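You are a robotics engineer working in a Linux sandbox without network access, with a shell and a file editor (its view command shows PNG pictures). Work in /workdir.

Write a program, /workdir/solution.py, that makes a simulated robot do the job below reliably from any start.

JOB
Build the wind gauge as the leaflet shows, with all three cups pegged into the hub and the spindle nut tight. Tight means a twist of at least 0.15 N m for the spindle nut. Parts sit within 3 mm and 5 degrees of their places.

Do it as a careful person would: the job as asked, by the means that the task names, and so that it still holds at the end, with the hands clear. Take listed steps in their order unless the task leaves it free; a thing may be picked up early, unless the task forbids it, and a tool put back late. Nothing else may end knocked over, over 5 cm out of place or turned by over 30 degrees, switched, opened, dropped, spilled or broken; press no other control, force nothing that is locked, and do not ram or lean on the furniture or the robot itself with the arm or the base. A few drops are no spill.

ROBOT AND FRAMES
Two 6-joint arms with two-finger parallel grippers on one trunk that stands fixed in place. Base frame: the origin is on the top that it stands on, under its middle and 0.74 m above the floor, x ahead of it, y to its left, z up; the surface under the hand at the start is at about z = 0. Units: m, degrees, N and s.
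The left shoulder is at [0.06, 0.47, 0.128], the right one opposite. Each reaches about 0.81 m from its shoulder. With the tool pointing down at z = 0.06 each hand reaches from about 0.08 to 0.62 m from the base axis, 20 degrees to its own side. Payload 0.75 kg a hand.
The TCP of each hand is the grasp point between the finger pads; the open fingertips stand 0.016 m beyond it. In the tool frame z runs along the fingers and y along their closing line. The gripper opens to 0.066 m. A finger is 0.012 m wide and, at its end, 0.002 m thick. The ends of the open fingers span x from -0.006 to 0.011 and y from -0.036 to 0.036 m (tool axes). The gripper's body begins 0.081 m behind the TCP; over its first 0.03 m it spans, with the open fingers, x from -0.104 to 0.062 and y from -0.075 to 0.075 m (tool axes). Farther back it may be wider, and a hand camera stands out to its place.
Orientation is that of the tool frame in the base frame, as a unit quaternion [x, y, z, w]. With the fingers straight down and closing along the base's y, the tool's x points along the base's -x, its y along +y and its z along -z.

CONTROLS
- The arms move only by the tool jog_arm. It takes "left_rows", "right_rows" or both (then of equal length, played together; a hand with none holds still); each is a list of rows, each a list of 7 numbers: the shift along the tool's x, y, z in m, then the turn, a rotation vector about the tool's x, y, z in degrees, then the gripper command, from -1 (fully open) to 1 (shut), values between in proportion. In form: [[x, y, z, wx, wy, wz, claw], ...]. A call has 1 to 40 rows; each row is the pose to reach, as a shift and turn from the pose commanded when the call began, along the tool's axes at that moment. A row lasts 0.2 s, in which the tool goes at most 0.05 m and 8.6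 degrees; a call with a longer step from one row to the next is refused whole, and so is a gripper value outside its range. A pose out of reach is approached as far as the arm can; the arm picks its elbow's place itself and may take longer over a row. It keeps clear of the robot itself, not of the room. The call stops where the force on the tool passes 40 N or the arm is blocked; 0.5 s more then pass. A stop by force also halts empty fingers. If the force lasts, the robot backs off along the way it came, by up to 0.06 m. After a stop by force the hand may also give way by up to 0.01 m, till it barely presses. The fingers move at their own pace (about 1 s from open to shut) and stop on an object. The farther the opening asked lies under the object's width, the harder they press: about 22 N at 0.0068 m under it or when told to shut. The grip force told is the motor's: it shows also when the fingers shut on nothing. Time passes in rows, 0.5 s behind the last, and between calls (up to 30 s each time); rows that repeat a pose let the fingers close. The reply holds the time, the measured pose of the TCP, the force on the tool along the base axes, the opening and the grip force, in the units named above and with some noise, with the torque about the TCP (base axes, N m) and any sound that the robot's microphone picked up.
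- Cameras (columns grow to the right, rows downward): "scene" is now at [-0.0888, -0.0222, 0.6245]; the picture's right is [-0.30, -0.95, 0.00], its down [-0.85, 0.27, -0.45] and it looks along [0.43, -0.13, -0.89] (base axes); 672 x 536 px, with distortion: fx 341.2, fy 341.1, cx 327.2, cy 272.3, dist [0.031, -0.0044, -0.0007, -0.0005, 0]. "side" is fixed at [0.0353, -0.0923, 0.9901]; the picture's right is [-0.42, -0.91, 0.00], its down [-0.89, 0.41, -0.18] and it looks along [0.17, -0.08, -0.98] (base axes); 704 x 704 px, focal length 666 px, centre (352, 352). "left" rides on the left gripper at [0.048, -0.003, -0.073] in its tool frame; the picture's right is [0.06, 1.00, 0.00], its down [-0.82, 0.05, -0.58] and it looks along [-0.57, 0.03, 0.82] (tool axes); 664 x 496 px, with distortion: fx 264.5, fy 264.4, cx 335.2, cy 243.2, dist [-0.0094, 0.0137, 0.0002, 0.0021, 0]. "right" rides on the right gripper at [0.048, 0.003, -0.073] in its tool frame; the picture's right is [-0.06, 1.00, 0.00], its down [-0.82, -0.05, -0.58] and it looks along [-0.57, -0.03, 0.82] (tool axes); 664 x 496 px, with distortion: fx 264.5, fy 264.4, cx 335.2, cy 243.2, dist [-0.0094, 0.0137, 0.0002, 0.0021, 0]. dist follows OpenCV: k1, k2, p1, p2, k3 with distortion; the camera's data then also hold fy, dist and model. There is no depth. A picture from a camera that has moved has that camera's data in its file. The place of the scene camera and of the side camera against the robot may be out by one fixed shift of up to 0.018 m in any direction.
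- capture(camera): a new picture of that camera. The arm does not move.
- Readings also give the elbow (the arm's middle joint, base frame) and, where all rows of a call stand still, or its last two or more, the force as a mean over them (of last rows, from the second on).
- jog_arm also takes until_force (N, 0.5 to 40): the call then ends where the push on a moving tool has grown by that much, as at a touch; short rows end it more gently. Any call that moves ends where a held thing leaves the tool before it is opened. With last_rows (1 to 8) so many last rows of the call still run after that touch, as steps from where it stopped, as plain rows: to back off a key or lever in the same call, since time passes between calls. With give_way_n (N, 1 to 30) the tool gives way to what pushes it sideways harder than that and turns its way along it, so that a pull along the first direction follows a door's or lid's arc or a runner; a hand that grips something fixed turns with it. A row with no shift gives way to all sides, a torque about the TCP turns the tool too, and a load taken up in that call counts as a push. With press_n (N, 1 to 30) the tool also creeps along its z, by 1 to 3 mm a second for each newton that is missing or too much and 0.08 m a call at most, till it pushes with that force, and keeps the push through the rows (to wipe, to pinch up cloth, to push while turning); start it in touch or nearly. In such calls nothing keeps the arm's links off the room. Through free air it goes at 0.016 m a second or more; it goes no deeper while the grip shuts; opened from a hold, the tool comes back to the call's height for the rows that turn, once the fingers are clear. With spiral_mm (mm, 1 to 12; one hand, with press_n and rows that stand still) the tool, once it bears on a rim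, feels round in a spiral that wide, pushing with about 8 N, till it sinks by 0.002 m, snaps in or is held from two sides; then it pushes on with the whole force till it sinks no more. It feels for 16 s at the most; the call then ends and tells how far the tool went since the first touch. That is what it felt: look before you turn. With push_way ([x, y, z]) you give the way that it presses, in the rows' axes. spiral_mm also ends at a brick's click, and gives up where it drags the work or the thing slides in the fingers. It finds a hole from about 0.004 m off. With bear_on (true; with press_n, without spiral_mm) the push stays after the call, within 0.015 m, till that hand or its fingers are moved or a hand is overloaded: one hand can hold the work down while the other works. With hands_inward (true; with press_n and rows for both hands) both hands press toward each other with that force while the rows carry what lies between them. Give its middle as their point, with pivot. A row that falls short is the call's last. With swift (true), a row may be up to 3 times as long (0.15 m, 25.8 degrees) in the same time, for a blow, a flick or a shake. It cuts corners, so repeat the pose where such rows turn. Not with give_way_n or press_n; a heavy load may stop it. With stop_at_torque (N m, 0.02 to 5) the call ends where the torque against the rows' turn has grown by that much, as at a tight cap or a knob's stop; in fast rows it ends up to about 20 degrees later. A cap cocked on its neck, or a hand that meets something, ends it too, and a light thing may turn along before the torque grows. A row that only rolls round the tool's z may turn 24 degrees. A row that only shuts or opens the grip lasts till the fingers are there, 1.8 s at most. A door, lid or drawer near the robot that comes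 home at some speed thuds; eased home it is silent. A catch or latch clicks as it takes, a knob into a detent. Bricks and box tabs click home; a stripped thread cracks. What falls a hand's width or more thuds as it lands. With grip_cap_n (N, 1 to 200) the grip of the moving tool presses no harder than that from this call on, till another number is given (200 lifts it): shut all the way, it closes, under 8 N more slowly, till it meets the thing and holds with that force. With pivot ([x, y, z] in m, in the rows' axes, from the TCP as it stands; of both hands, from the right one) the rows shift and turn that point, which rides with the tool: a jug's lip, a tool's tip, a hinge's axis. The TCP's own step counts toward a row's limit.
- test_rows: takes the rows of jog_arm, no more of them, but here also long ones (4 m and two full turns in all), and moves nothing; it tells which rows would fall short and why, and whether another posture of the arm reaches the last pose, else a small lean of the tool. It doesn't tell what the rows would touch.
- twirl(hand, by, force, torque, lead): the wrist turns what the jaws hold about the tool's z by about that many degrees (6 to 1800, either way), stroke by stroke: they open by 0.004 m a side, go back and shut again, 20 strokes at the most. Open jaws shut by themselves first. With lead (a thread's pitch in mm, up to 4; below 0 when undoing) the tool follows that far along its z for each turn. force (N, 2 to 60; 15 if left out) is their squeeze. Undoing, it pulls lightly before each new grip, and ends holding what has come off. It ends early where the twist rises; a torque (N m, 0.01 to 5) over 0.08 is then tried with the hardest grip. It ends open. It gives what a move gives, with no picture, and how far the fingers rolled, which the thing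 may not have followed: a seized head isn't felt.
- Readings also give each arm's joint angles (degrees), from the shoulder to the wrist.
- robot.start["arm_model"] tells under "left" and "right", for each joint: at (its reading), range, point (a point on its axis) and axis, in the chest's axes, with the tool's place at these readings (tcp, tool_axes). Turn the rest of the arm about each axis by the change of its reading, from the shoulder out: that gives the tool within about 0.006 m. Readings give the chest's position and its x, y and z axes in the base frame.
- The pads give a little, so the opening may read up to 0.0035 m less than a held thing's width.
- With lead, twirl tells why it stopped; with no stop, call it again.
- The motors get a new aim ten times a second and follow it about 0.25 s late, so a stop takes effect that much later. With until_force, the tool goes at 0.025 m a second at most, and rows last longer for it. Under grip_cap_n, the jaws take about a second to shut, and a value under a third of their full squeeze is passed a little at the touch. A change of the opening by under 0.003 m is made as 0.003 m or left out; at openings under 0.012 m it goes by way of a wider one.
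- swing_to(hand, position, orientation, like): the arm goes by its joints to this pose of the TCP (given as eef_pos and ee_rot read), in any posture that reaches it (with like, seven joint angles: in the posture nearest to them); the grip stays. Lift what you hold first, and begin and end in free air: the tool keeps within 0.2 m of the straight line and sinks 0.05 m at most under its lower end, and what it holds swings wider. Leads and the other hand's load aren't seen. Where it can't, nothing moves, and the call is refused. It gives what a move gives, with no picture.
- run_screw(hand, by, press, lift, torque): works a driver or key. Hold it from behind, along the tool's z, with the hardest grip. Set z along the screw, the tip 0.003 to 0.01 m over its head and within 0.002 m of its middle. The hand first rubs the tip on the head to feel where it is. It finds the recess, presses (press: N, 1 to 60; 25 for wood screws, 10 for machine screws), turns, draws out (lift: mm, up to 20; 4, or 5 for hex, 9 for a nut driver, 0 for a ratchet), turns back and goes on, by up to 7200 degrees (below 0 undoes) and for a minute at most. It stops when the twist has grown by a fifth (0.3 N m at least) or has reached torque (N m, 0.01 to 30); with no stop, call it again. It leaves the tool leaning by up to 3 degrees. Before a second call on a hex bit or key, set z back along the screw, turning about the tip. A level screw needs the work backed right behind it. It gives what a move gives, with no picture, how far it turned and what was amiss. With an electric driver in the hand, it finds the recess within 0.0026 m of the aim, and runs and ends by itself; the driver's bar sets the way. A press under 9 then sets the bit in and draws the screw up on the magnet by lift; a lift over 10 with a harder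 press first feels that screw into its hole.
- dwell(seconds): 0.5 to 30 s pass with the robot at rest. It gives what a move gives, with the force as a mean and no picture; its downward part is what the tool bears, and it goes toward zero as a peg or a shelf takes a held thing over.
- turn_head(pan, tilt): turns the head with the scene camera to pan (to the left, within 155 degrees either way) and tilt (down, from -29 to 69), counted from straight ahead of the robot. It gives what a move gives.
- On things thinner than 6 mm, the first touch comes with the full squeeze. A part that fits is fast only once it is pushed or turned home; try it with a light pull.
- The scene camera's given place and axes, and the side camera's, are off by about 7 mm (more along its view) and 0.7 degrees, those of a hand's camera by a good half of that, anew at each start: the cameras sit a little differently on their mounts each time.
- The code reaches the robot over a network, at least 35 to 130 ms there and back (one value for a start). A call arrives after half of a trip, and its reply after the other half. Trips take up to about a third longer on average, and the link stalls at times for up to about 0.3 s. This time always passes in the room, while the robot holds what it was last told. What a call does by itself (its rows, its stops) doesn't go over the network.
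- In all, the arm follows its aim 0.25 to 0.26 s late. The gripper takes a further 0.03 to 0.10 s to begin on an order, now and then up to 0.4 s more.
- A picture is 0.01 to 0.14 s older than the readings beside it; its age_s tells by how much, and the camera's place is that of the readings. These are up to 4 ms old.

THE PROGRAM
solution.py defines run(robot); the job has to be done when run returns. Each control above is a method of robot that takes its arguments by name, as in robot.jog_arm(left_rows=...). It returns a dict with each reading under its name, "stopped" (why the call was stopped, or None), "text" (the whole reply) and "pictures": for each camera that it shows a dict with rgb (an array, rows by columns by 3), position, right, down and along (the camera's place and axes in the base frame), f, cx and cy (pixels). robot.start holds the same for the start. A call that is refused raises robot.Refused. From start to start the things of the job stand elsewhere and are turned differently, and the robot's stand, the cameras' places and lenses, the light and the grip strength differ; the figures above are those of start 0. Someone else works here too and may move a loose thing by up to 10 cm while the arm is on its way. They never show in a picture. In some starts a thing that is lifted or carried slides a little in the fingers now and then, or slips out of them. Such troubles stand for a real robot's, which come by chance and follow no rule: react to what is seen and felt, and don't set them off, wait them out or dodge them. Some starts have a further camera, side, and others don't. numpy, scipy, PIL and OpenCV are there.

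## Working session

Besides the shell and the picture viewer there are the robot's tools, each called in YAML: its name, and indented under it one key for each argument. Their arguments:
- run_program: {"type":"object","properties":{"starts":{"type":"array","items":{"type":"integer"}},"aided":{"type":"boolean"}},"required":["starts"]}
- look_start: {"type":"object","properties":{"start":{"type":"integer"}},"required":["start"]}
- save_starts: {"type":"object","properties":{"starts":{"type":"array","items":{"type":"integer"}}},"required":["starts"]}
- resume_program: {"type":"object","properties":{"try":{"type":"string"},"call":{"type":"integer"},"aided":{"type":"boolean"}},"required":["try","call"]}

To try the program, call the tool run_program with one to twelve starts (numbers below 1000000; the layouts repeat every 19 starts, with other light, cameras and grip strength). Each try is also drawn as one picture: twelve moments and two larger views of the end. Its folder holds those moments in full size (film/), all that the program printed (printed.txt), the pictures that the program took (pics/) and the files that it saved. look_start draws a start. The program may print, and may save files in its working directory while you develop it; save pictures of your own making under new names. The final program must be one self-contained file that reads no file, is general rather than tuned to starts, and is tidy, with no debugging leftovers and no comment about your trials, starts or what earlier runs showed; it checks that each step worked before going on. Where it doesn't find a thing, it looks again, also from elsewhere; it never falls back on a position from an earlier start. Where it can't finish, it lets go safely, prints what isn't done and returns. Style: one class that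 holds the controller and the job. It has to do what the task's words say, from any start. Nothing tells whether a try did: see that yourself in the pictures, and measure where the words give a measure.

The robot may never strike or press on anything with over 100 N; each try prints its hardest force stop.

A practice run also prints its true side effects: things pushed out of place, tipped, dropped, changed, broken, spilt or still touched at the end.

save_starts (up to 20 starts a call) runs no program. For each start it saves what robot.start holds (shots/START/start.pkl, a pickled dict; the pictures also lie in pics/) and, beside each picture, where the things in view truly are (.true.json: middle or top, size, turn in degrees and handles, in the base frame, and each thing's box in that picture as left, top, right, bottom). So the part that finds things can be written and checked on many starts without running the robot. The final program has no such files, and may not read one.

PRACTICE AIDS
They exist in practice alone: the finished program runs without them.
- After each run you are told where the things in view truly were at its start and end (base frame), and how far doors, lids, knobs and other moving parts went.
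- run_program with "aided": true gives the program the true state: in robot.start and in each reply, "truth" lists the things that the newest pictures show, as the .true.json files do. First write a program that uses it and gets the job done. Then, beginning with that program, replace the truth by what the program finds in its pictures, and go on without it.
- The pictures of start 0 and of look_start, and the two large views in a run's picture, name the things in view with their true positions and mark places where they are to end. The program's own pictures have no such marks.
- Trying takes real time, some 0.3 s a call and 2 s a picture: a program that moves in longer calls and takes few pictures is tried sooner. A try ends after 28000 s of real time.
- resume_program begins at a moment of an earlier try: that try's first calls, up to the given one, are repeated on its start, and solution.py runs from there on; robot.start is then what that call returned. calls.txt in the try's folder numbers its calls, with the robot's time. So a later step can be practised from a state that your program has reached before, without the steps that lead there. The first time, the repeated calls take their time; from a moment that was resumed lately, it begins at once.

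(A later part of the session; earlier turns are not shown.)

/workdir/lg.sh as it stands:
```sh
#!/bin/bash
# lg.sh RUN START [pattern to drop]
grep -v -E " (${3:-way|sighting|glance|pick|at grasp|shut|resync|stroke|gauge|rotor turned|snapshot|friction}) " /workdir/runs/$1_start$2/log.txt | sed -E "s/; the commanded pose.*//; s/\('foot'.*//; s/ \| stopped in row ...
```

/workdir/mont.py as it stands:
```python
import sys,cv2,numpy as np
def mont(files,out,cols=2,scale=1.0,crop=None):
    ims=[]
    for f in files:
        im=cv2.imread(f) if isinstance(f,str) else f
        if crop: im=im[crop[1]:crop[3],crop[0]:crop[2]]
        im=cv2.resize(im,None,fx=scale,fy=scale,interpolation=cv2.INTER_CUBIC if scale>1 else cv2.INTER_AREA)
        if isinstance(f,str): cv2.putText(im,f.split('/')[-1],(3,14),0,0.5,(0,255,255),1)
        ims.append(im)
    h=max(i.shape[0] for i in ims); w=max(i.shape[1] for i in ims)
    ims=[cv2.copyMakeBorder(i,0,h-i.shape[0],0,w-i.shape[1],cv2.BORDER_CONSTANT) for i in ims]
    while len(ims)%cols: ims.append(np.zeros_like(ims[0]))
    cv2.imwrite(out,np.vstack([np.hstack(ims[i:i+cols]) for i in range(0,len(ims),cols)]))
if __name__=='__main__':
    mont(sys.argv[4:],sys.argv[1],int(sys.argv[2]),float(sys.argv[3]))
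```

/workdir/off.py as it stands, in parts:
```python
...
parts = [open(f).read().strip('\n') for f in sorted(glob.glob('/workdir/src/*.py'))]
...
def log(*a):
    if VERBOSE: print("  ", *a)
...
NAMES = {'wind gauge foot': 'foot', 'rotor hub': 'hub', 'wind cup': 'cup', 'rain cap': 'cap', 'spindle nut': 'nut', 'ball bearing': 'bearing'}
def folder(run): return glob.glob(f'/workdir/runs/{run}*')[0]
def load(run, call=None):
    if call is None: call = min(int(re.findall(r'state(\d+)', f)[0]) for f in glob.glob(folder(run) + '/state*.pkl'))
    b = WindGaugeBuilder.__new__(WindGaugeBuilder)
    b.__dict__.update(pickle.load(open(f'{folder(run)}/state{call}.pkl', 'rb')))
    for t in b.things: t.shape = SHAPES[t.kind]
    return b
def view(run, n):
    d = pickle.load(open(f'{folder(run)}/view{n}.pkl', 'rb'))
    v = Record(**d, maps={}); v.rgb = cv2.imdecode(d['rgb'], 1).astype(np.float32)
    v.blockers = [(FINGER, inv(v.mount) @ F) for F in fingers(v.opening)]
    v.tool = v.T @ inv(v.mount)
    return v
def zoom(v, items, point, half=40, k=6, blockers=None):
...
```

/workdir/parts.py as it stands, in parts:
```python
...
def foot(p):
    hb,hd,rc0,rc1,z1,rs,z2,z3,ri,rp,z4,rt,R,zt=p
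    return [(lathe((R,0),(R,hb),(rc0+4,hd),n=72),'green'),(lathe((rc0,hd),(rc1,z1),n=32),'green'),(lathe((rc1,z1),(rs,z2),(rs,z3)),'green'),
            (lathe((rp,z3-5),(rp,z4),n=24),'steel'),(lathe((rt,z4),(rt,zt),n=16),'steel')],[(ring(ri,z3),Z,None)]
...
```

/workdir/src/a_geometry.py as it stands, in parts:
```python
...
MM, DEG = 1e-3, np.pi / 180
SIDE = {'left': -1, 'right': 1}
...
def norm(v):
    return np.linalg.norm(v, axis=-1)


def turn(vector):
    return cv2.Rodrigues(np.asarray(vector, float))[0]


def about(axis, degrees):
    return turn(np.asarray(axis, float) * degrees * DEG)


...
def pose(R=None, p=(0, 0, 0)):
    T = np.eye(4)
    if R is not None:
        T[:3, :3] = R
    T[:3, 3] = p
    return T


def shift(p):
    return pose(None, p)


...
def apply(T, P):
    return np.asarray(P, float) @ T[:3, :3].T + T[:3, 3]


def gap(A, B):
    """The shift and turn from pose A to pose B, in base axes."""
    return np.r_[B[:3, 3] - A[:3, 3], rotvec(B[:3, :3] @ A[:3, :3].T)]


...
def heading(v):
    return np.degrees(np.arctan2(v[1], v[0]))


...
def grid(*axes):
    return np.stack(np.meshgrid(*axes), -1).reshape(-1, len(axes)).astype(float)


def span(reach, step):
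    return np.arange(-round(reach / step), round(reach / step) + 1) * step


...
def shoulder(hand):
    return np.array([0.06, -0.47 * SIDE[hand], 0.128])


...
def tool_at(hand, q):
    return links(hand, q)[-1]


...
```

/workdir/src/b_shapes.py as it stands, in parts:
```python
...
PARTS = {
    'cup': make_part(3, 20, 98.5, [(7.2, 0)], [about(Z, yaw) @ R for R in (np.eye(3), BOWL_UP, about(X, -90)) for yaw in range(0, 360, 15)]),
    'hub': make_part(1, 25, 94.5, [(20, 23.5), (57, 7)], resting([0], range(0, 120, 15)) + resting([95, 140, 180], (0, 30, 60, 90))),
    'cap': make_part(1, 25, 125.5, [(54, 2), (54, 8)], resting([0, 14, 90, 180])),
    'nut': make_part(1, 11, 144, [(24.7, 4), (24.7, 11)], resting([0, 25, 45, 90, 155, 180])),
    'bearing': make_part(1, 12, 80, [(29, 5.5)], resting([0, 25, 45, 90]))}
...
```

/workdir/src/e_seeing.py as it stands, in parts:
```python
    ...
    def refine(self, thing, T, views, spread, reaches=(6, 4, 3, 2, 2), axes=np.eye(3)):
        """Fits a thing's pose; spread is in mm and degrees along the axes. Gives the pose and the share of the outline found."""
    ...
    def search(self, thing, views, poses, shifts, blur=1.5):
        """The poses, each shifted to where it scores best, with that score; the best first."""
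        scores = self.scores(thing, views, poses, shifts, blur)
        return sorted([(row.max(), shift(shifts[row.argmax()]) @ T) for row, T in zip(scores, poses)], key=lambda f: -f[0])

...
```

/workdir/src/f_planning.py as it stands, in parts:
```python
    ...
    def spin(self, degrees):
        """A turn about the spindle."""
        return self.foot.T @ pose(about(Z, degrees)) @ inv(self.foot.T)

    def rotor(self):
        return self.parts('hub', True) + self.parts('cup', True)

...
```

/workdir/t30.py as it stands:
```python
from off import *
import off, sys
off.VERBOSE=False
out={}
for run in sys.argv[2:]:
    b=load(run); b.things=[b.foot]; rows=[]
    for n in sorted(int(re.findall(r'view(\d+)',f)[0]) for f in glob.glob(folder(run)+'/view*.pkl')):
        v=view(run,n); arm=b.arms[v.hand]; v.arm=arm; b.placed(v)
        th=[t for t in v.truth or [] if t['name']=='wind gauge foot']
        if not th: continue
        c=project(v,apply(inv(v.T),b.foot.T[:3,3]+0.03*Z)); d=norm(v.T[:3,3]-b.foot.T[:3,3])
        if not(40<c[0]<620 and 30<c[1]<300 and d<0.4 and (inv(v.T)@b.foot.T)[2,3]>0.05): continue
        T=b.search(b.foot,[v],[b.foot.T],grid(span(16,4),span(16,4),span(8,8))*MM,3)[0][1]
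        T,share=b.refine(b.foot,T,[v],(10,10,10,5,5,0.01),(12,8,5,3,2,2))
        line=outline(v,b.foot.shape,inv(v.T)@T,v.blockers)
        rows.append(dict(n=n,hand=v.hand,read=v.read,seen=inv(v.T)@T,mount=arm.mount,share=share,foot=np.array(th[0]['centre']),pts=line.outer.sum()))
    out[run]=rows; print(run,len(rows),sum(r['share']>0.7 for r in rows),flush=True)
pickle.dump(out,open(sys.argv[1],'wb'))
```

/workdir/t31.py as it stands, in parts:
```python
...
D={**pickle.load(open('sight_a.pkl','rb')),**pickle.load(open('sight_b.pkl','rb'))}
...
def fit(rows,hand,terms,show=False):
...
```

```bash
cd /workdir && sed -i "s#def folder(run): return glob.glob(f'/workdir/runs/{run}\*')\[0\]#def folder(run): return min(glob.glob(f'/workdir/runs/{run}*'), key=len)#" off.py && cat > t32.py <<'E'
from t31 import *
for run,rows in D.items():
    for hand in SIDE:
        R=[r for r in rows if r['hand']==hand and r['share']>0.7 and r['pts']>120]
        if len(R)<8 or run=='026_start1': continue
        for m in (('one','base','mount'),):
            x,r=fit(R,hand,m)
            print(run[4:],hand,len(R),f"{np.sqrt(np.mean(r[:,:3]**2)):.1f}/{np.sqrt(np.mean(r[:,3:]**2)):.1f}",x[:6]/DEG,'mount',x[6:12]*U*[.3,.3,.3,1,1,1],'base',x[12:18]*U*[.3,.3,.3,1,1,1])
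E
python3 t32.py
```

```text
start3 left 10 0.9/0.9 [ 0.7 -0.4 -0.3 -6.2 -0.7  0.7] mount [ 0.7  0.  -0.7  0.4  0.2  0.7] base [-1.1  8.   0.   0.2  0.1  0.7]
start3 right 20 0.4/0.5 [-0.3  0.2 -0.   2.8 -0.7  0.2] mount [ 0.3  0.  -0.3 -0.2 -0.2  0.2] base [-0.7 -3.1 -0.1 -0.  -0.2 -0.3]
start7 right 43 0.9/1.0 [ 0.3 -0.5  0.3 -5.8  0.7 -0.1] mount [ 0.5  0.2 -0.7  0.1 -0.  -0.1] base [-2.3 10.2 -0.9 -0.3  0.3  0.3]
start8 left 10 0.4/0.7 [-0.  -0.3  0.2  2.5  2.3 -0.3] mount [ 0.7 -0.2 -1.3 -0.  -0.1 -0.3] base [ 3.1 -5.8 -1.1  0.7 -0.1 -0. ]
start8 right 19 0.6/0.8 [-0.8  0.2  0.6  5.3 -0.9  0.5] mount [ 0.4  0.1 -1.5 -0.1 -0.1  0.5] base [-1.2 -4.7  0.3  0.2 -0.5 -0.8]
start2 right 15 0.6/0.6 [ 0.9  0.4 -0.1 -5.3 -0.7  1.2] mount [0.2 0.  0.1 0.1 0.2 1.2] base [-1.5  3.1  0.9 -0.4 -0.2  0.9]
start15 left 8 0.4/0.6 [-0.5 -0.2 -0.   3.1 -0.1  1.1] mount [ 0.1 -0.2 -0.5 -0.  -0.2  1.1] base [-0.  -2.8 -0.6  0.5  0.3 -0.5]
start15 right 26 0.4/0.4 [-0.3 -0.1  0.4  1.7 -0.   1.1] mount [ 0.3 -0.  -0.6  0.1  0.2  1.1] base [ 1.  -0.6  0.2  0.  -0.  -0.3]
start4 right 14 0.4/0.6 [ 0.1 -0.1 -0.  -0.9  0.1  0.5] mount [ 0.4  0.2 -1.4  0.2 -0.2  0.5] base [-0.   0.5 -1.3  0.   0.1  0.1]
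start6 left 8 0.3/0.7 [ 0.4 -1.7  0.1 -1.6  1.  -2.7] mount [ 0.9  0.  -1.1 -0.2  0.1 -2.7] base [ 1.2  0.  -0.9  0.8  1.1  0.4]
start6 right 27 0.6/0.8 [ 0.1 -0.3 -0.6 -0.3  1.   1.5] mount [ 0.2 -0.1 -0.5 -0.2 -0.   1.5] base [ 1.8 -0.4 -1.9 -0.2  0.6  0.1]
```

```bash
cd /workdir && python3 t30.py sight_c.pkl 026_start1 023_start0 023_start5 >/dev/null; for s in 2 3 4 6 7; do echo $s $(grep sighting runs/026_start$s/log.txt | awk '{print $3,$4}'); done; cat > t33.py <<'E'
from off import *
D={}
for k in 'abc': D.update(pickle.load(open(f'sight_{k}.pkl','rb')))
def run(rows,ncal,sd_shift,sd_mount,sd_off=(1.5,1,1,4,3,4),sp=0.5,st=0.3):
    def err(x,R):
        out=[]
        for r in R:
            p=x[2:].reshape(2,12)[int(r['hand']=='right')]
            T=shift(p[6:9])@tool_at(r['hand'],r['read']+p[:6])@shift(p[9:])@r['mount']@r['seen']
            out.append(np.r_[(apply(T,0.05*Z)-[*x[:2],0.05])/(sp*MM),T[:2,2]/(st*DEG)])
        return np.array(out)
    cal=[r for r in rows if r['n']<=ncal and r['share']>0.7]; test=[r for r in rows if r['n']>ncal and r['share']>0.7 and r['pts']>100]
    sd=np.tile(np.r_[np.array(sd_off)*DEG,np.array(sd_shift)*MM,[sd_mount*MM]*3],2)
    s=least_squares(lambda x:np.r_[err(x,cal).ravel(),x[2:]/sd],np.r_[rows[0]['foot'][:2],np.zeros(24)],loss='soft_l1',x_scale=0.01)
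    e=err(s.x,cal)*([sp]*3+[st]*2); t=err(s.x,test)*([sp]*3+[st]*2)
    return s.x,f"{np.sqrt(np.mean(e[:,:3]**2)):.1f}/{np.sqrt(np.mean(e[:,3:]**2)):.1f} > {np.sqrt(np.mean(t[:,:3]**2)):.1f} (max {norm(t[:,:3]).max():.1f})/{np.sqrt(np.mean(t[:,3:]**2)):.1f} foot {norm(s.x[:2]-rows[0]['foot'][:2])/MM:.0f} |"
for name,rows in D.items():
    ncal=int([l for l in open(folder(name)+'/log.txt') if ' cal ' in l][0].split()[0])
    print(name[4:].ljust(8),*[run(rows,ncal,*a)[1] for a in (([.01]*3,.01),([3,6,3],.01),([2,6,1],.7,(0.6,0.5,0.5,4,2,3)))],flush=True)
E
python3 t33.py
```

```text
2 left 0.94 left 0.93 left 0.94 left 0.91 left 0.92 right 0.72 right 0.92 right 0.97 right 0.89
3 left 0.64 left 0.65 left 0.99 left 0.94 left 0.90 left 0.92 right 0.96 right 0.98 right 0.97 right 0.90 right 0.88 right 0.92
4 left 0.92 left 0.94 left 0.95 left 0.97 left 0.90 left 0.91 right 0.95 right 0.96 right 1.00 right 0.92
6 left 0.92 left 0.91 left 0.87 left 0.96 left 0.43 left 0.89 right 0.94 right 0.95 right 0.99 right 0.88
7 left 0.89 left 0.93 left 0.96 left 0.85 left 0.83 left 0.91 right 0.89 right 0.64 right 0.98 right 0.92
start3   0.6/0.4 > 1.1 (max 4.7)/0.4 foot 12 | 0.6/0.3 > 1.0 (max 4.4)/0.4 foot 6 | 0.3/0.3 > 0.6 (max 1.7)/0.4 foot 6 |
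start7   0.6/0.2 > 0.8 (max 5.3)/0.4 foot 4 | 0.6/0.2 > 1.0 (max 5.4)/0.4 foot 4 | 0.2/0.2 > 0.7 (max 5.0)/0.4 foot 7 |
start8   0.4/0.3 > 0.8 (max 4.0)/0.3 foot 7 | 0.4/0.2 > 0.7 (max 3.6)/0.3 foot 8 | 0.2/0.2 > 0.6 (max 2.8)/0.3 foot 10 |
start2   0.5/0.3 > 1.3 (max 3.2)/0.3 foot 2 | 0.5/0.2 > 1.2 (max 3.1)/0.3 foot 3 | 0.2/0.2 > 1.1 (max 3.9)/0.4 foot 6 |
start1   0.8/0.3 > 1.4 (max 5.9)/0.4 foot 3 | 0.8/0.3 > 1.4 (max 5.7)/0.4 foot 5 | 0.5/0.3 > 1.2 (max 5.6)/0.4 foot 8 |
start15  0.4/0.2 > 0.5 (max 1.7)/0.2 foot 3 | 0.4/0.2 > 0.5 (max 1.7)/0.2 foot 3 | 0.1/0.2 > 0.3 (max 1.2)/0.2 foot 3 |
start4   0.6/0.4 > 0.7 (max 1.9)/0.3 foot 2 | 0.6/0.4 > 0.7 (max 2.4)/0.3 foot 2 | 0.2/0.4 > 0.7 (max 2.5)/0.3 foot 3 |
start6   0.7/0.3 > 0.6 (max 3.4)/0.4 foot 1 | 0.7/0.3 > 0.7 (max 3.7)/0.4 foot 2 | 0.1/0.3 > 1.1 (max 4.4)/0.4 foot 2 |
start0   0.4/0.2 > 0.5 (max 1.4)/0.2 foot 3 | 0.4/0.2 > 0.5 (max 1.4)/0.2 foot 4 | 0.1/0.2 > 0.5 (max 2.0)/0.2 foot 5 |
start5   0.6/0.3 > 0.8 (max 2.6)/0.3 foot 5 | 0.6/0.3 > 0.9 (max 2.9)/0.3 foot 1 | 0.2/0.3 > 0.6 (max 2.4)/0.3 foot 4 |
```

```bash
cd /workdir && grep -v " way " runs/026_start8/log.txt | awk '$1>=175 && $1<=345' | grep -E "gauge|rotor|confirm|over|lowered|plan|SETB" | sed -E "s/\('foot'.*//" | cut -c1-150; python3 - <<'E'
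from off import *
for run,ns in (('026_start8',(190,345)),('026_start1',(250,350))):
  for n in sorted(int(re.findall(r'view(\d+)',f)[0]) for f in glob.glob(folder(run)+'/view*.pkl')):
    if ns[0]<n<ns[1]:
        d=pickle.load(open(f'{folder(run)}/view{n}.pkl','rb'))
        print(n,[(t['yaw'],t['tilt']) for t in d['truth'] if t['name']=='rotor hub'],end=' ')
  print()
  for n in sorted(int(re.findall(r'state(\d+)',f)[0]) for f in glob.glob(folder(run)+'/state*.pkl'))[2:5]:
    b=load(run,n); print('state',n,[round(heading(t.T[:3,0])) for t in b.rotor()],b.foot.T[:3,3]/MM)
E
```

```text
180 lowered hub -1.70
190 gauge  share 0.56 [ 0.6 -0.3 -0.3 -0.  -0.1  0. ]
190 confirm hub at [335.1 -43.5 107.8] tilt 0 err [-1.9  6.5 -2.2] t0 share 0.85 0.64 [-0.  -0.3 -1.9  0.1  0.4  1. ]
213 rotor turned -3 0.56
213 gauge  share 0.82 [-0.7 -0.2 -0.8  0.3 -0.4  2.4]
213 plan cup right 0.32 0.91 [ 71.6  42.3  51.    0.4  87.4 -76.1] [-0.2 -1.  -0. ]
234 gauge  share 0.32 [ 1.6  0.9  0.4 -0.  -0.   2.4]
234 SETBACK the gauge is not where it was
256 rotor turned -3 0.59
256 gauge  share 0.83 [-0.2 -0.  -1.1  0.4 -0.4  3. ]
256 plan cup right 0.37 1.38 [ 79.5   6.7 108.3   0.4  65.6 108.7] [-0.2 -1.  -0. ]
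272 gauge  share 0.22 [ 1.2  0.  -0.2  0.  -0.2 -0.9]
272 SETBACK the gauge is not where it was
293 rotor turned 0 0.66
293 gauge  share 0.85 [ 0.2 -0.2 -0.5  0.3 -0.2  1.1]
293 plan cup right 1.12 1.98 [ 75.   10.4 104.1   3.   74.6  15.6] [-0.4 -0.9 -0. ]
312 gauge  share 0.73 [ 1.8  0.1  1.1  0.4 -0.3 -3. ]
322 over [287.  -38.5 140.2] ('cup', [0.28, -0.024, 0.14], 163.0, 1) 
329 lowered cup 1.11
338 rotor turned -6 0.60
338 gauge  share 0.81 [-1.3  0.4 -0.2  0.1 -0.2  5. ]
338 confirm cup at [277.3 -14.2 116.6] tilt 4 err [-2.7  5.8 -0.4] t5 share 0.87 0.65 [ 1.8  0.   0.3 -1.3 -3.6 -0.1]
210 [(45.0, 0)] 213 [(45.0, 0)] 216 [(45.0, 0)] 220 [(45.0, 0)] 227 [(45.0, 0)] 234 [(45.0, 0)] 238 [(45.0, 0)] 246 [(45.0, 0)] 250 [(45.0, 0)] 253 [(45.0, 0)] 256 [(45.0, 0)] 258 [(45.0, 0)] 261 [(45.0, 0)] 268 [(45.0, 0)] 272 [(45.0, 0)] 276 [(45.0, 0)] 284 [(45.0, 0)] 287 [(45.0, 0)] 290 [(45.0, 0)] 293 [(45.0, 0)] 295 [(45.0, 0)] 299 [(45.0, 0)] 306 [(45.0, 0)] 312 [(45.0, 0)] 335 [(41.0, 2)] 338 [(41.0, 2)] 
state 190 [1] [335.  -43.2   0. ]
state 338 [42, 162] [334.8 -43.    0. ]
state 399 [85, -155, 85] [335.8 -42.9   0. ]
252 [(-88.0, 0)] 257 [(-88.0, 0)] 262 [(96.0, 0)] 286 [(114.0, 0)] 289 [(114.0, 0)] 291 [(114.0, 0)] 294 [(114.0, 0)] 302 [(114.0, 0)] 308 [(114.0, 0)] 312 [(114.0, 0)] 320 [(114.0, 0)] 324 [(114.0, 0)] 327 [(114.0, 0)] 330 [(114.0, 0)] 346 [(143.0, 0)] 349 [(143.0, 0)] 
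state 289 [113] [337.2 -53.7   0. ]
state 389 [140, 140] [337.9 -53.9   0. ]
state 490 [-69, -69, 51] [336.6 -53.3   0. ]
```

```bash
cd /workdir && cat > t34.py <<'E'
from off import *
from mont import mont
ims=[]
for run,st,n in (('026_start8',338,234),('026_start8',338,272),('026_start1',289,308),('026_start8',338,312)):
    b=load(run,st); v=view(run,n); hub=b.parts('hub',True)[0]; b.things=[t for t in b.things if t.fitted and t.kind!='cup']
    th=[t for t in v.truth if t['name']=='rotor hub'][0]
    hub.T=b.foot.T@pose(about(Z,th['yaw']),PARTS['hub'].seat*Z)
    ims.append(zoom(v,[(hub.shape,hub.T),(b.foot.shape,b.foot.T)],apply(hub.T,[0,0,0.005])+0.0*X,130,2))
    found=b.search(hub,[v],[b.spin(a)@hub.T for a in span(10,5)],grid(span(8,1),span(8,1),span(8,1))*MM)
    T,share=b.refine(hub,found[0][1],[v],(3,3,3,0.3,0.3,3),(4,3,2,2))
    print(run,n,v.hand,(v.read+v.offset)/DEG,'search',round(found[0][0],2),gap(hub.T,found[0][1])*U,'fit',gap(hub.T,T)*U,round(share,2),'cam',(v.T[:3,3]-hub.T[:3,3])/MM)
    ims.append(zoom(v,[(hub.shape,T)],apply(hub.T,[0,0,0.005]),130,2))
mont(ims[::2]+ims[1::2],'v/a.jpg',4,0.8)
E
python3 t34.py
```

```text
026_start8 234 right [ 64.8  12.4 135.    1.1 -57.1 -90.6] search 0.51 [ 1.  0.  1.  0.  0. -5.] fit [ 0.4 -1.7  2.1 -0.  -0.1 -4.2] 0.69 cam [-56.7 -72.4  56.2]
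026_start8 272 right [ 65.6  11.5 135.2   3.5 -56.5 -92.4] search 0.58 [ 1.  0.  1.  0.  0. -5.] fit [ 0.7 -0.1  1.3 -0.  -0.1 -5.2] 0.67 cam [-59.2 -73.8  61.3]
026_start1 308 right [ 28.7  20.  120.9 -81.4 -83.9 -51.2] search 0.59 [  3.   2.  -1.   0.   0. -10.] fit [ 3.3  1.  -0.3 -0.  -0.  -8.4] 0.81 cam [  24.4 -104.6   57.7]
026_start8 312 right [  72.9   12.1  133.9   24.4  -58.  -103.7] search 0.59 [ 1. -1.  1.  0.  0. -5.] fit [ 1.  -1.3  1.5 -0.  -0.1 -3.5] 0.74 cam [-75.3 -74.7  60.9]
```

View /workdir/v/a.jpg

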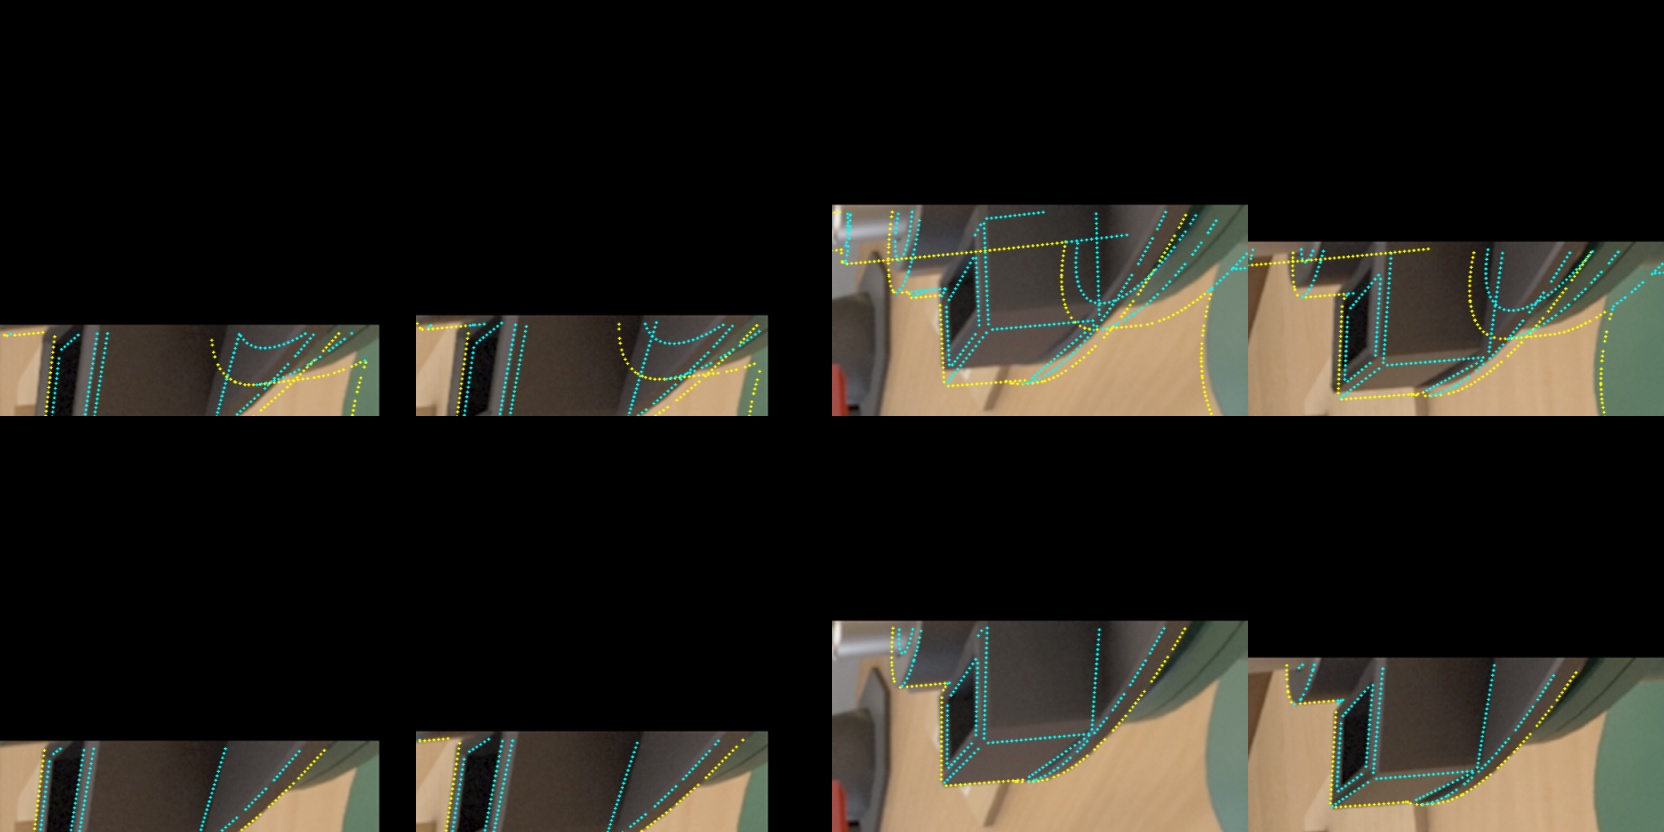

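```bash
cd /workdir && grep -v " way " runs/026_start1/log.txt | grep -E "(inspect|glance) cup|room" | cut -c1-150; ls runs/026_start1/o*inspect* | tr '\n' ' ' | sed 's#runs/026_start1/##g'; echo; W=135 ./lg.sh 026 7 "way|sighting|pick|at grasp|shut|resync|stroke|snapshot|friction|load|glance" | awk '$1>=440 && $1<=830'
```

```text
49 glance cup [142.5 -50.   12. ] 0.47
53 inspect cup at [122.3 -35.3   6.6] tilt 86 err [-1.7 -1.3 -2.4] t90 share 0.45 [0.42 0.45 0.20 0.35] 0.42
58 glance cup [360.  167.5  12. ] 0.59
63 inspect cup at [344.5 182.8  24.4] tilt 2 err [ 5.5 -1.2 -8.6] t1 share 0.67 [0.67 0.36 0.20 0.32] 0.57
66 glance cup [502.5 260.   12. ] 0.39
69 inspect cup at [462.6 224.8  31.9] tilt 3 err [ 4.6 -9.2  7.9] t90 share 0.51 [0.38 0.33 0.51 0.25] 0.45
72 glance cup [440.  227.5  12. ] 0.33
75 inspect cup at [462.3 224.4  32. ] tilt 4 err [ 4.3 -9.6  8. ] t90 share 0.44 [0.27 0.30 0.44 0.30] 0.41
78 glance cup [92.5 -7.5 12. ] 0.29
82 inspect cup at [107.6 -11.5  23.3] tilt 5 err [-16.4  22.5  14.3] t90 share 0.19 [0.13 0.18 0.15 0.19] 0.20
114 glance cup [140. -55.  12.] 0.46
118 inspect cup at [123.9 -32.9   6.7] tilt 88 err [-0.1  1.1 -2.3] t90 share 0.80 [0.50 0.80 0.38 0.20] 0.41
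122 glance cup [497.5 252.5  12. ] 0.41
125 inspect cup at [462.8 224.9  31.8] tilt 3 err [ 4.8 -9.1  7.8] t90 share 0.52 [0.30 0.37 0.52 0.26] 0.47
128 glance cup [435. 220.  12.] 0.23
131 inspect cup at [452.3 238.1  28.3] tilt 2 err [-5.7  4.1  4.3] t90 share 0.16 [0.16 0.16 0.12 0.12] 0.24
171 glance cup [502.5 260.   12. ] 0.39
174 inspect cup at [462.6 224.8  31. ] tilt 2 err [ 4.6 -9.2  7. ] t90 share 0.51 [0.39 0.32 0.51 0.25] 0.45
177 glance cup [440.  227.5  12. ] 0.32
180 inspect cup at [462.2 224.1  32.2] tilt 3 err [ 4.2 -9.9  8.2] t90 share 0.44 [0.34 0.31 0.44 0.24] 0.40
186 glance cup [497.5 252.5  12. ] 0.40
189 inspect cup at [462.1 225.5  33.4] tilt 3 err [ 4.1 -8.5  9.4] t90 share 0.46 [0.41 0.40 0.46 0.29] 0.42
192 glance cup [437.5 220.   12. ] 0.31
195 inspect cup at [498.2 265.7  20. ] tilt 90 err [40.2 31.7 -4. ] t90 share 0.63 [0.63 0.35 0.32 0.36] 0.47
289 room nut 0.00 3.76
320 glance cup [ 320.2 -476.5   21.6] 0.73
324 inspect cup at [ 319.6 -449.7   10. ] tilt 90 err [-6.4 -3.7  1. ] t90 share 0.84 [0.84 0.40 0.45 0.24] 0.65
425 glance cup [502.5 260.   12. ] 0.47
428 inspect cup at [464.4 225.5  30.4] tilt 0 err [ 6.4 -8.5  6.4] t90 share 0.40 [0.25 0.31 0.40 0.29] 0.35
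431 glance cup [440.  227.5  12. ] 0.31
435 inspect cup at [506.7 247.1  18.8] tilt 91 err [48.7 13.1 -5.2] t90 share 0.51 [0.51 0.39 0.44 0.20] 0.40
441 glance cup [497.5 252.5  12. ] 0.39
444 inspect cup at [457.8 231.4  19.2] tilt 89 err [-0.2 -2.6 -4.8] t90 share 0.69 [0.69 0.44 0.34 0.43] 0.42
523 glance cup [149.9  90.9  26.4] 0.15
526 inspect cup at [125.6  33.1  13.1] tilt 89 err [-31.4  34.1  -0.9] t90 share 0.08 [0.04 0.08 0.07 0.04] 0.09
539 glance cup [177.5   5.   12. ] 0.58
543 inspect cup at [156.7  -4.   12.7] tilt 89 err [-0.3 -3.  -1.3] t90 share 0.85 [0.85 0.48 0.20 0.16] 0.61
o0053_inspect0.jpg o0053_inspect1.jpg o0063_inspect0.jpg o0063_inspect1.jpg o0069_inspect0.jpg o0069_inspect1.jpg o0075_inspect0.jpg o0075_inspect1.jpg o0082_inspect0.jpg o0082_inspect1.jpg o0088_inspect0.jpg o0088_inspect1.jpg o0095_inspect0.jpg o0095_inspect1.jpg o0101_inspect0.jpg o0101_inspect1.jpg o0107_inspect0.jpg o0107_inspect1.jpg o0118_inspect0.jpg o0118_inspect1.jpg o0125_inspect0.jpg o0125_inspect1.jpg o0131_inspect0.jpg o0131_inspect1.jpg o0174_inspect0.jpg o0174_inspect1.jpg o0180_inspect0.jpg o0180_inspect1.jpg o0189_inspect0.jpg o0189_inspect1.jpg o0195_inspect0.jpg o0195_inspect1.jpg o0324_inspect0.jpg o0324_inspect1.jpg o0428_inspect0.jpg o0428_inspect1.jpg o0435_inspect0.jpg o0435_inspect1.jpg o0444_inspect0.jpg o0444_inspect1.jpg o0526_inspect0.jpg o0526_inspect1.jpg o0543_inspect0.jpg o0543_inspect1.jpg 
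449 rotor turned 3 0.43
449 gauge  share 0.81 [-0.9 -0.8 -0.8  0.3 -0.2 -2.2]
449 plan cup right 10.57 13.28 [ 67.5  37.4  67.4  -6.8 103.9 -13.2] [-0.7 -0.7 -0. ]
466 gauge  share 0.76 [ 1.2  0.4  1.   0.4 -0.2 -5.7]
476 over [ 287.3 -185.5  139.6] ('cup', [0.277, -0.17, 0.139], -152.0, 1) 
479 blocked 16.14 11.30
480 TEXT jog_arm the right tool went since the first touch: [-0.0004, -0.0014, -0.0146]
480 felt [ 0.1 -1.6  2.2  1.4 -0.5  0.5]
481 lowered cup 1.68
491 rotor turned 3 0.36
491 gauge  share 0.42 [ 0.2  2.  -0.5 -0.5 -0.1  0.5]
491 SETBACK the gauge is not where it was
498 rotor turned 3 0.36
498 gauge  share 0.43 [-0.   1.9 -0.3 -0.6 -0.  -3. ]
498 SETBACK the gauge is not where it was
501 leaflet leaflet at [ 601.  -157.   132.5] tilt 0 share 0.86 0.63
507 rotor turned 0 0.41
507 gauge  share 0.56 [ 1.4  0.   0.3  0.3  0.2 -4.3]
507 confirm cup at [ 268.  -177.6  118.9] tilt 5 err [-8.  -6.6  1.9] t4 share 0.70 0.61 [ 1.2  0.1  3.4  1.7 -4.4 -0. ]
530 rotor turned 3 0.33
530 gauge  share 0.54 [ 0.7 -1.  -0.4 -0.1 -0.  -2.8]
530 plan cup left 0.86 4.44 [-76.8 -12.8 133.9  -0.5  38.8   1.7] [ 0.1 -1.  -0. ]
555 gauge  share 0.52 [-0.6  0.6 -0.5 -0.   0.1 -2.5]
566 over [ 343.4 -111.   138.1] ('cup', [0.381, -0.102, 0.139], 57.0, 1) 
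567 blocked 20.39 17.30
568 TEXT jog_arm the left tool went since the first touch: [-0.0007, 0.0008, -0.0145]
568 felt [-1.8  0.9 -1.4 -1.8 -1.3 -1.4]
568 lowered cup -1.37
579 rotor turned -15 0.21
579 gauge  share 0.69 [-1.5  0.9 -0.4  0.2 -0.1 -0. ]
579 confirm cup at [ 274.2 -129.4  127.4] tilt 2 err [1.2 7.6 9.4] t3 share 0.24 0.23 [ 4.7 -3.1  7.1  1.5  0.4  1.2]
579 SETBACK the cup does not sit right
586 rotor turned 12 0.39
586 gauge  share 0.66 [-0.3  0.5 -1.   0.1 -0.2  2.9]
586 confirm cup at [ 263.8 -139.9  116.9] tilt 3 err [-9.2 -2.9 -1.1] t3 share 0.94 0.65 [ 0.7 -0.5 -0.2 -2.4 -2.3  0.1]
586 plan cup right 4.53 5.81 [  59.6  -11.9  111.1  -11.    65.3 -145.7] [-0.2  0.  -1. ]
591 SETBACK the cup is no longer where it was
598 rotor turned -117 0.82
598 gauge  share 0.48 [ 0.4  0.5 -0.6 -0.4 -0.  -1.5]
598 confirm cup at [ 267.9 -147.1  123.8] tilt 2 err [ -5.1 -10.1   5.8] t3 share 0.62 0.57 [ 2.7 -1.3  5.9 -0.2 -1.8  0.7]
598 plan cup right 1.80 2.69 [  58.     2.4   91.8   -5.2   83.  -119.8] [-0.1  0.  -1. ]
620 gauge  share 0.89 [0.1 0.9 0.4 0.2 0.2 2. ]
630 over [ 285.3 -155.1  155. ] ('cup', [0.274, -0.139, 0.141], 179.0, 1) 
637 lowered cup -0.15
641 TEXT jog_arm right hand out of reach, approached as far as the arm can: row 16 (row 16: the arm can't take that pose from this post
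648 rotor turned 0 0.66
648 gauge  share 0.52 [ 0.  -1.3  0.3  0.3 -0.1  2. ]
648 confirm cup at [ 267.8 -150.2  121. ] tilt 2 err [-5.2 -8.2  3. ] t4 share 0.26 0.41 [ 4.8 -4.8  2.9  0.6 -1.7 -1. ]
648 SETBACK the cup does not sit right
657 rotor turned 0 0.65
657 gauge  share 0.42 [-0.9 -1.9  0.4  0.2 -0.2  0.1]
657 SETBACK the gauge is not where it was
660 leaflet leaflet at [ 601.1 -156.9  132.5] tilt 0 share 0.85 0.63
666 rotor turned 0 0.85
666 gauge  share 0.79 [ 2.   0.2 -0.   0.1 -0.1  0.9]
666 confirm cup at [ 263.8 -149.5  121.8] tilt 3 err [-9.2 -7.5  3.8] t4 share 0.79 0.65 [-0.5 -2.3  4.7 -1.6 -2.5 -0.3]
666 plan cup right 1.18 1.67 [  53.3    7.9   84.7    1.7   90.9 -128.8] [ 0.1  0.  -1. ]
686 gauge  share 0.71 [-0.5 -1.6  0.7 -0.   0.4  0.4]
695 over [ 353.8 -193.7  153.7] ('cup', [0.364, -0.209, 0.14], -58.0, 0) 
702 lowered cup 0.61
711 rotor turned 0 0.82
711 gauge  share 0.54 [ 0.7  0.1 -0.1  0.   0.2  1.3]
711 confirm cup at [ 357.3 -212.3  117.2] tilt 2 err [-6.7 -3.3 -0.8] t4 share 0.75 0.57 [ 0.1  2.9 -0.9  1.7  0.1 -0.9]
711 plan cup right 4.85 5.12 [ 58.7  39.2  56.8  13.2  63.2 -36. ] [-0.4  0.  -0.9]
732 gauge  share 0.96 [ 0.5 -0.4  0.1 -0.2  0.1  0.6]
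742 over [ 286.3 -160.6  149.7] ('cup', [0.273, -0.145, 0.142], -176.0, 1) 
746 blocked 12.55 8.30
747 TEXT jog_arm the right tool went since the first touch: [0.0, -0.0017, -0.0152]
747 felt [ 0.9 -0.5 -2.3  0.3  1.9  0.2]
747 lowered cup -2.28
757 rotor turned -120 1.32
757 gauge  share 0.74 [-0.8  1.6 -0.2  0.1 -0.  -0.2]
757 confirm cup at [ 363.9 -102.9  119.9] tilt 2 err [-10.1  -5.9   0.9] t3 share 0.75 0.68 [-2.  -1.9  1.6 -0.6  1.6 -0.1]
757 plan cap right 0.53 1.29 [-16.5 -10.6 131.1  -0.3  69.5  -1.5] [-0.2  0.  -1. ]
775 gauge  share 0.63 [-0.3 -0.1  0.7  0.3  0.2  1.4]
786 over [ 334.4 -155.8  171.3] ('cap', [0.336, -0.15, 0.16], 176.0, 1) 
793 blocked 11.55 8.50
794 TEXT jog_arm the right tool went since the first touch: [-0.0003, -0.0006, -0.011]
794 felt [-0.1 -0.9  0.5  0.4 -0.3 -0.1]
795 lowered cap 0.43
804 rotor turned -3 1.43
804 gauge  share 0.73 [ 0.2  0.  -0.   0.1  0.2  1. ]
804 confirm cap at [ 328.2 -156.1  132.1] tilt 0 err [-8.8 -6.1  1.1] t0 share 0.88 0.37 [-1.1 -1.   0.7  0.4  0.2 -0.3]
804 plan nut right 0.00 0.00 [ 50.4 -26.5 141.5  -0.   65.  -99.4] [ 0.  0. -1.]
824 gauge  share 0.98 [ 0.4 -1.1  1.1  0.4  0.2  0. ]
```

```bash
cd /workdir && cat > crop.py <<'E'
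import sys, cv2, numpy as np
from mont import mont
ims=[]
for f in sys.argv[3:]:
    im=cv2.imread(f); c=im[60:620,330:1010].copy(); cv2.putText(c,f.split('/')[-2][3:]+' '+f.split('/')[-1][1:-4],(5,545),0,0.8,(255,255,255),2); ims.append(c)
mont(ims,'v/a.jpg',int(sys.argv[1]),float(sys.argv[2]))
E
python3 crop.py 4 0.6 runs/026_start1/o0{053,063,069,195,444,118}_inspect?.jpg; python3 - <<'E'
from off import *
for n in (49,53,58,63,66,69,192,195,441,444):
    v=view('026_start1',n); print(n,v.hand,(v.read+v.offset)/DEG)
E
```

```text
49 right [ 80.8  -1.5 116.7  -1.1  45.2  92. ]
53 right [  69.6    9.7  102.1   19.9   58.6 -155.7]
58 right [  64.    35.4   71.     0.5   33.5 -136. ]
63 left [-46.7  -6.6 120.6   0.8  46.2 -46.6]
66 left [-26.3   7.8 105.    0.4  47.4 -45.9]
69 left [ -31.8   25.2   74.8    0.1   80.1 -136.1]
192 left [-32.1   2.8 111.2  -0.6  46.1  91.4]
195 left [ -43.1   13.    98.5   19.6   58.8 -154.7]
441 left [-27.6   7.8 105.4   0.8  47.  -46.5]
444 left [  -3.6   12.1  109.9  -49.    51.5 -129.4]
```

View /workdir/v/a.jpg

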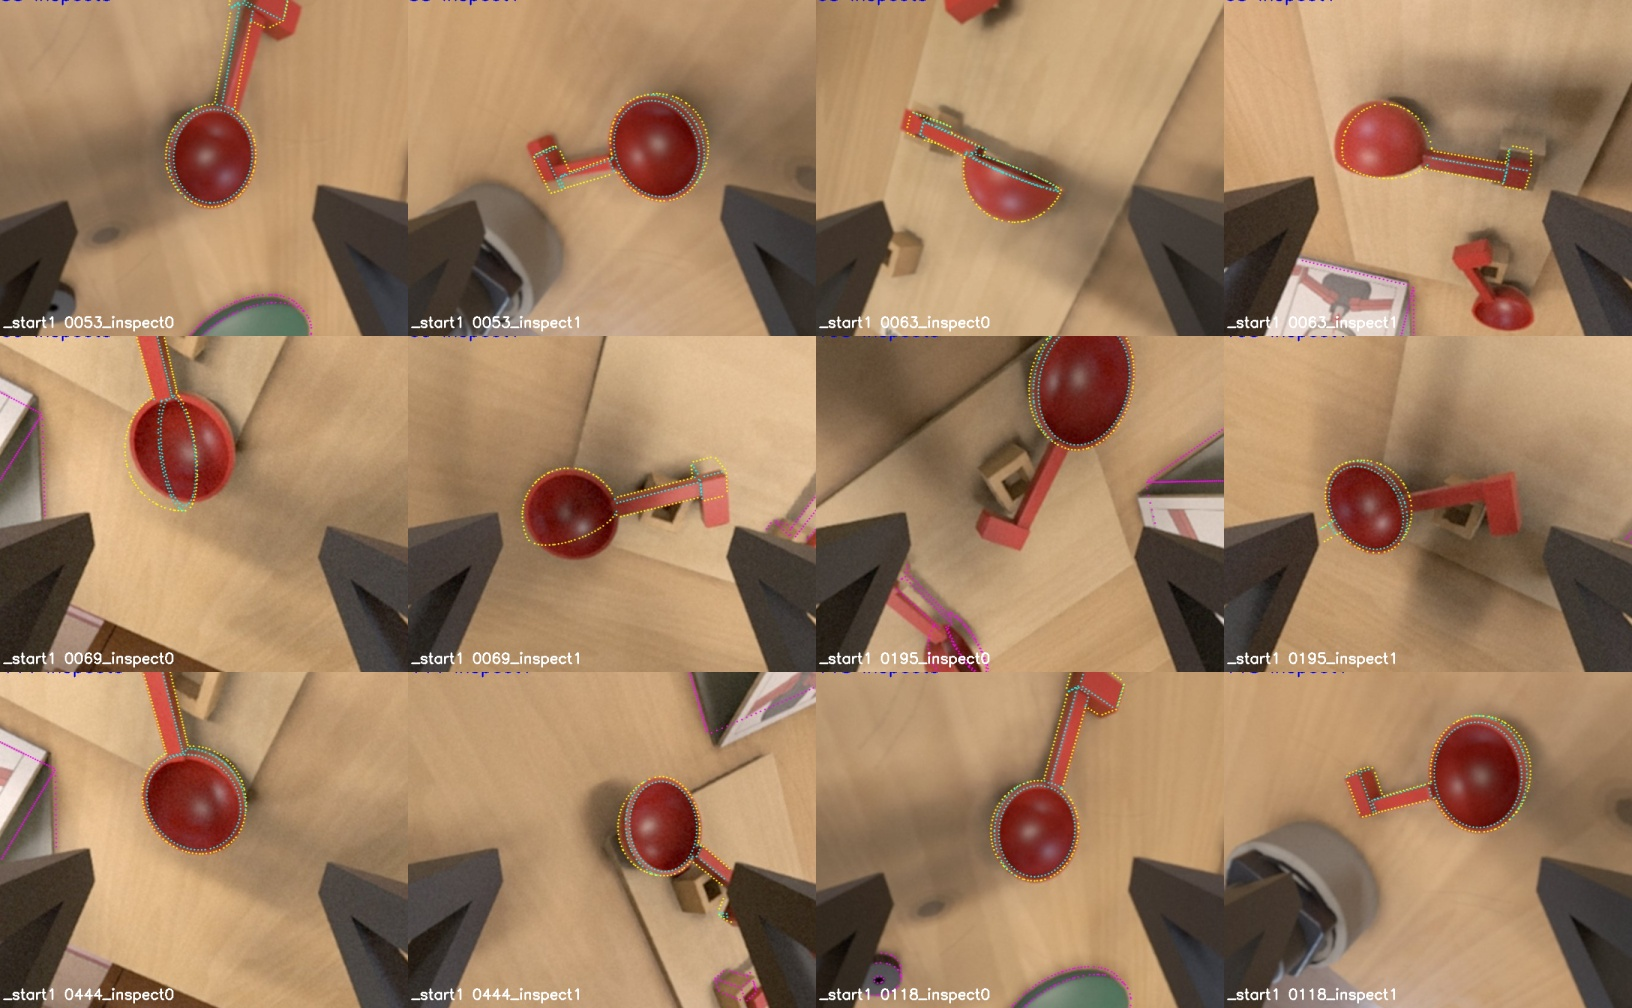

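```bash
cd /workdir && cat > t35.py <<'E'
from off import *
D={}
for k in 'abc': D.update(pickle.load(open(f'sight_{k}.pkl','rb')))
def fit(rows,hand,terms):
    def err(x):
        out=[]
        for r in rows:
            T=tool_at(hand,r['read']+x[:6])
            if 'alpha' in terms: T[:3,3]-=x[12]*10*(T[:3,3]-tool_at(hand,r['read'])[:3,3])
            if 'shift' in terms: T=shift(x[6:9]*.2)@T
            if 'tilt' in terms: T=shift(shoulder(hand))@pose(turn([x[13],x[14],0]))@shift(-shoulder(hand))@T
            T=T@shift(x[9:12]*.03)@r['mount']@r['seen']
            out.append(np.r_[(apply(T,0.05*Z)-[*r['foot'][:2],0.05])/(0.5*MM),T[:2,2]/(0.3*DEG)])
        return np.r_[np.concatenate(out),x/(4*DEG)]
    s=least_squares(err,np.zeros(15),loss='soft_l1',x_scale=0.01)
    return s.x,s.cost
for run,rows in D.items():
    for hand in SIDE:
        R=[r for r in rows if r['hand']==hand and r['share']>0.75 and r['pts']>120]
        if len(R)<8: continue
        F=[fit(R,hand,m) for m in ((),('shift',),('alpha',),('alpha','shift'),('shift','tilt'))]
        print(run[4:],hand,len(R),[round(f[1]) for f in F],F[1][0][:6]/DEG,F[1][0][6:9]*200,F[1][0][9:12]*30,'a',round(F[2][0][12]*10,2),round(F[3][0][12]*10,2),F[4][0][13:]/DEG,flush=True)
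E
python3 t35.py
```

```text
start3 left 10 [71, 25, 70, 25, 23] [ 1.5 -0.6  0.  -6.2 -0.8  1.4] [-0.6  7.6 -2.7] [ 1.3 -1.1 -0. ] a -0.07 -0.05 [0.6 0.3]
start3 right 15 [34, 15, 31, 14, 12] [-0.7  0.1 -0.   2.8 -0.7  0.2] [-0.9 -3.  -0. ] [-0.3  0.5 -0.4] a -0.19 -0.14 [-0.1 -0.3]
start7 right 33 [173, 61, 173, 61, 48] [ 1.1 -0.1  0.3 -5.7  0.7 -0.3] [ 0.2  7.8 -2.2] [ 0.5 -0.1 -1.3] a -0.03 -0.02 [-0.4  0.4]
start8 left 10 [45, 11, 42, 10, 7] [-0.   0.2  0.3  2.5  2.3 -0.3] [ 3.1 -6.  -0.7] [ 0.4  0.  -1.1] a 0.23 0.16 [ 0.6 -0.2]
start8 right 11 [29, 13, 29, 13, 10] [-1.6 -0.1  0.5  5.3 -0.9  0.7] [-0.9 -5.   1.3] [ 0.1  0.1 -1.6] a 0.02 -0.01 [ 0.3 -0.6]
start2 right 11 [20, 18, 20, 18, 11] [ 1.6  0.5  0.1 -5.3 -0.8  2.3] [-1.5  3.4  0.7] [ 1.  -0.4  0.2] a -0.01 -0.01 [-0.6 -0. ]
start1 left 11 [15, 9, 14, 9, 7] [ 0.9  0.1  0.3 -2.8 -0.5  0.7] [0.2 2.3 0.7] [ 0.9 -0.2 -0.6] a -0.14 -0.11 [ 0.5 -0.1]
start1 right 13 [58, 40, 57, 37, 33] [-0.6 -0.2  0.4 -0.   2.4  0.1] [ 4.3  3.1 -0.2] [ 1.   0.5 -1.5] a 0.22 0.25 [-0.6  0.9]
start15 left 8 [11, 5, 11, 4, 4] [-0.9  0.3 -0.   3.1 -0.1  2.1] [ 0.1 -2.7 -0.3] [-0.3 -0.3 -0.5] a -0.1 -0.13 [0.1 0.2]
start15 right 20 [12, 11, 12, 11, 11] [-0.7 -0.1  0.4  1.7 -0.   2.2] [ 1.1 -0.3  0.2] [ 0.8 -0.4 -0.7] a -0.02 -0.04 [-0.1  0.1]
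start4 right 10 [7, 6, 7, 6, 6] [ 0.2 -0.   0.  -0.9  0.1  1. ] [ 0.2  0.7 -1.4] [-0.1 -0.5 -1.5] a -0.31 -0.27 [0.  0.1]
start6 left 8 [14, 14, 13, 10, 7] [ 0.7 -0.5  0.  -1.6  1.  -5.7] [ 0.4  0.1 -0.8] [ 1.1  0.5 -1.1] a 0.34 0.48 [0.6 1. ]
start6 right 23 [46, 41, 46, 37, 22] [ 0.1  0.1 -0.5 -0.3  0.9  3.1] [ 0.6 -0.  -3. ] [ 0.1  0.3 -0.4] a -0.17 -0.36 [-0.2  0.6]
start0 left 8 [7, 4, 7, 4, 4] [ 0.5 -0.1  0.2 -0.5  1.1  0. ] [ 1.5 -1.5 -1.2] [ 0.4 -0.5 -0.5] a -0.11 -0.04 [0.2 0.1]
start0 right 12 [16, 9, 14, 7, 5] [-0.2  0.3  0.3 -0.3  0.7  0.4] [1.6 1.9 0.4] [ 0.1 -0.5 -0.9] a 0.31 0.24 [-0.5 -0.1]
start5 left 8 [19, 12, 19, 11, 7] [-0.5  0.2 -0.6  2.6  2.   1.6] [ 0.7 -3.6 -1.3] [ 0.1 -1.  -1. ] a -0.14 -0.25 [1.2 1.1]
start5 right 12 [16, 5, 15, 5, 5] [ 0.9  0.3 -0.  -3.2  0.4  3.6] [ 0.1  3.1 -1. ] [ 0.4  0.4 -0.3] a 0.09 -0.01 [-0.2  0.1]
```

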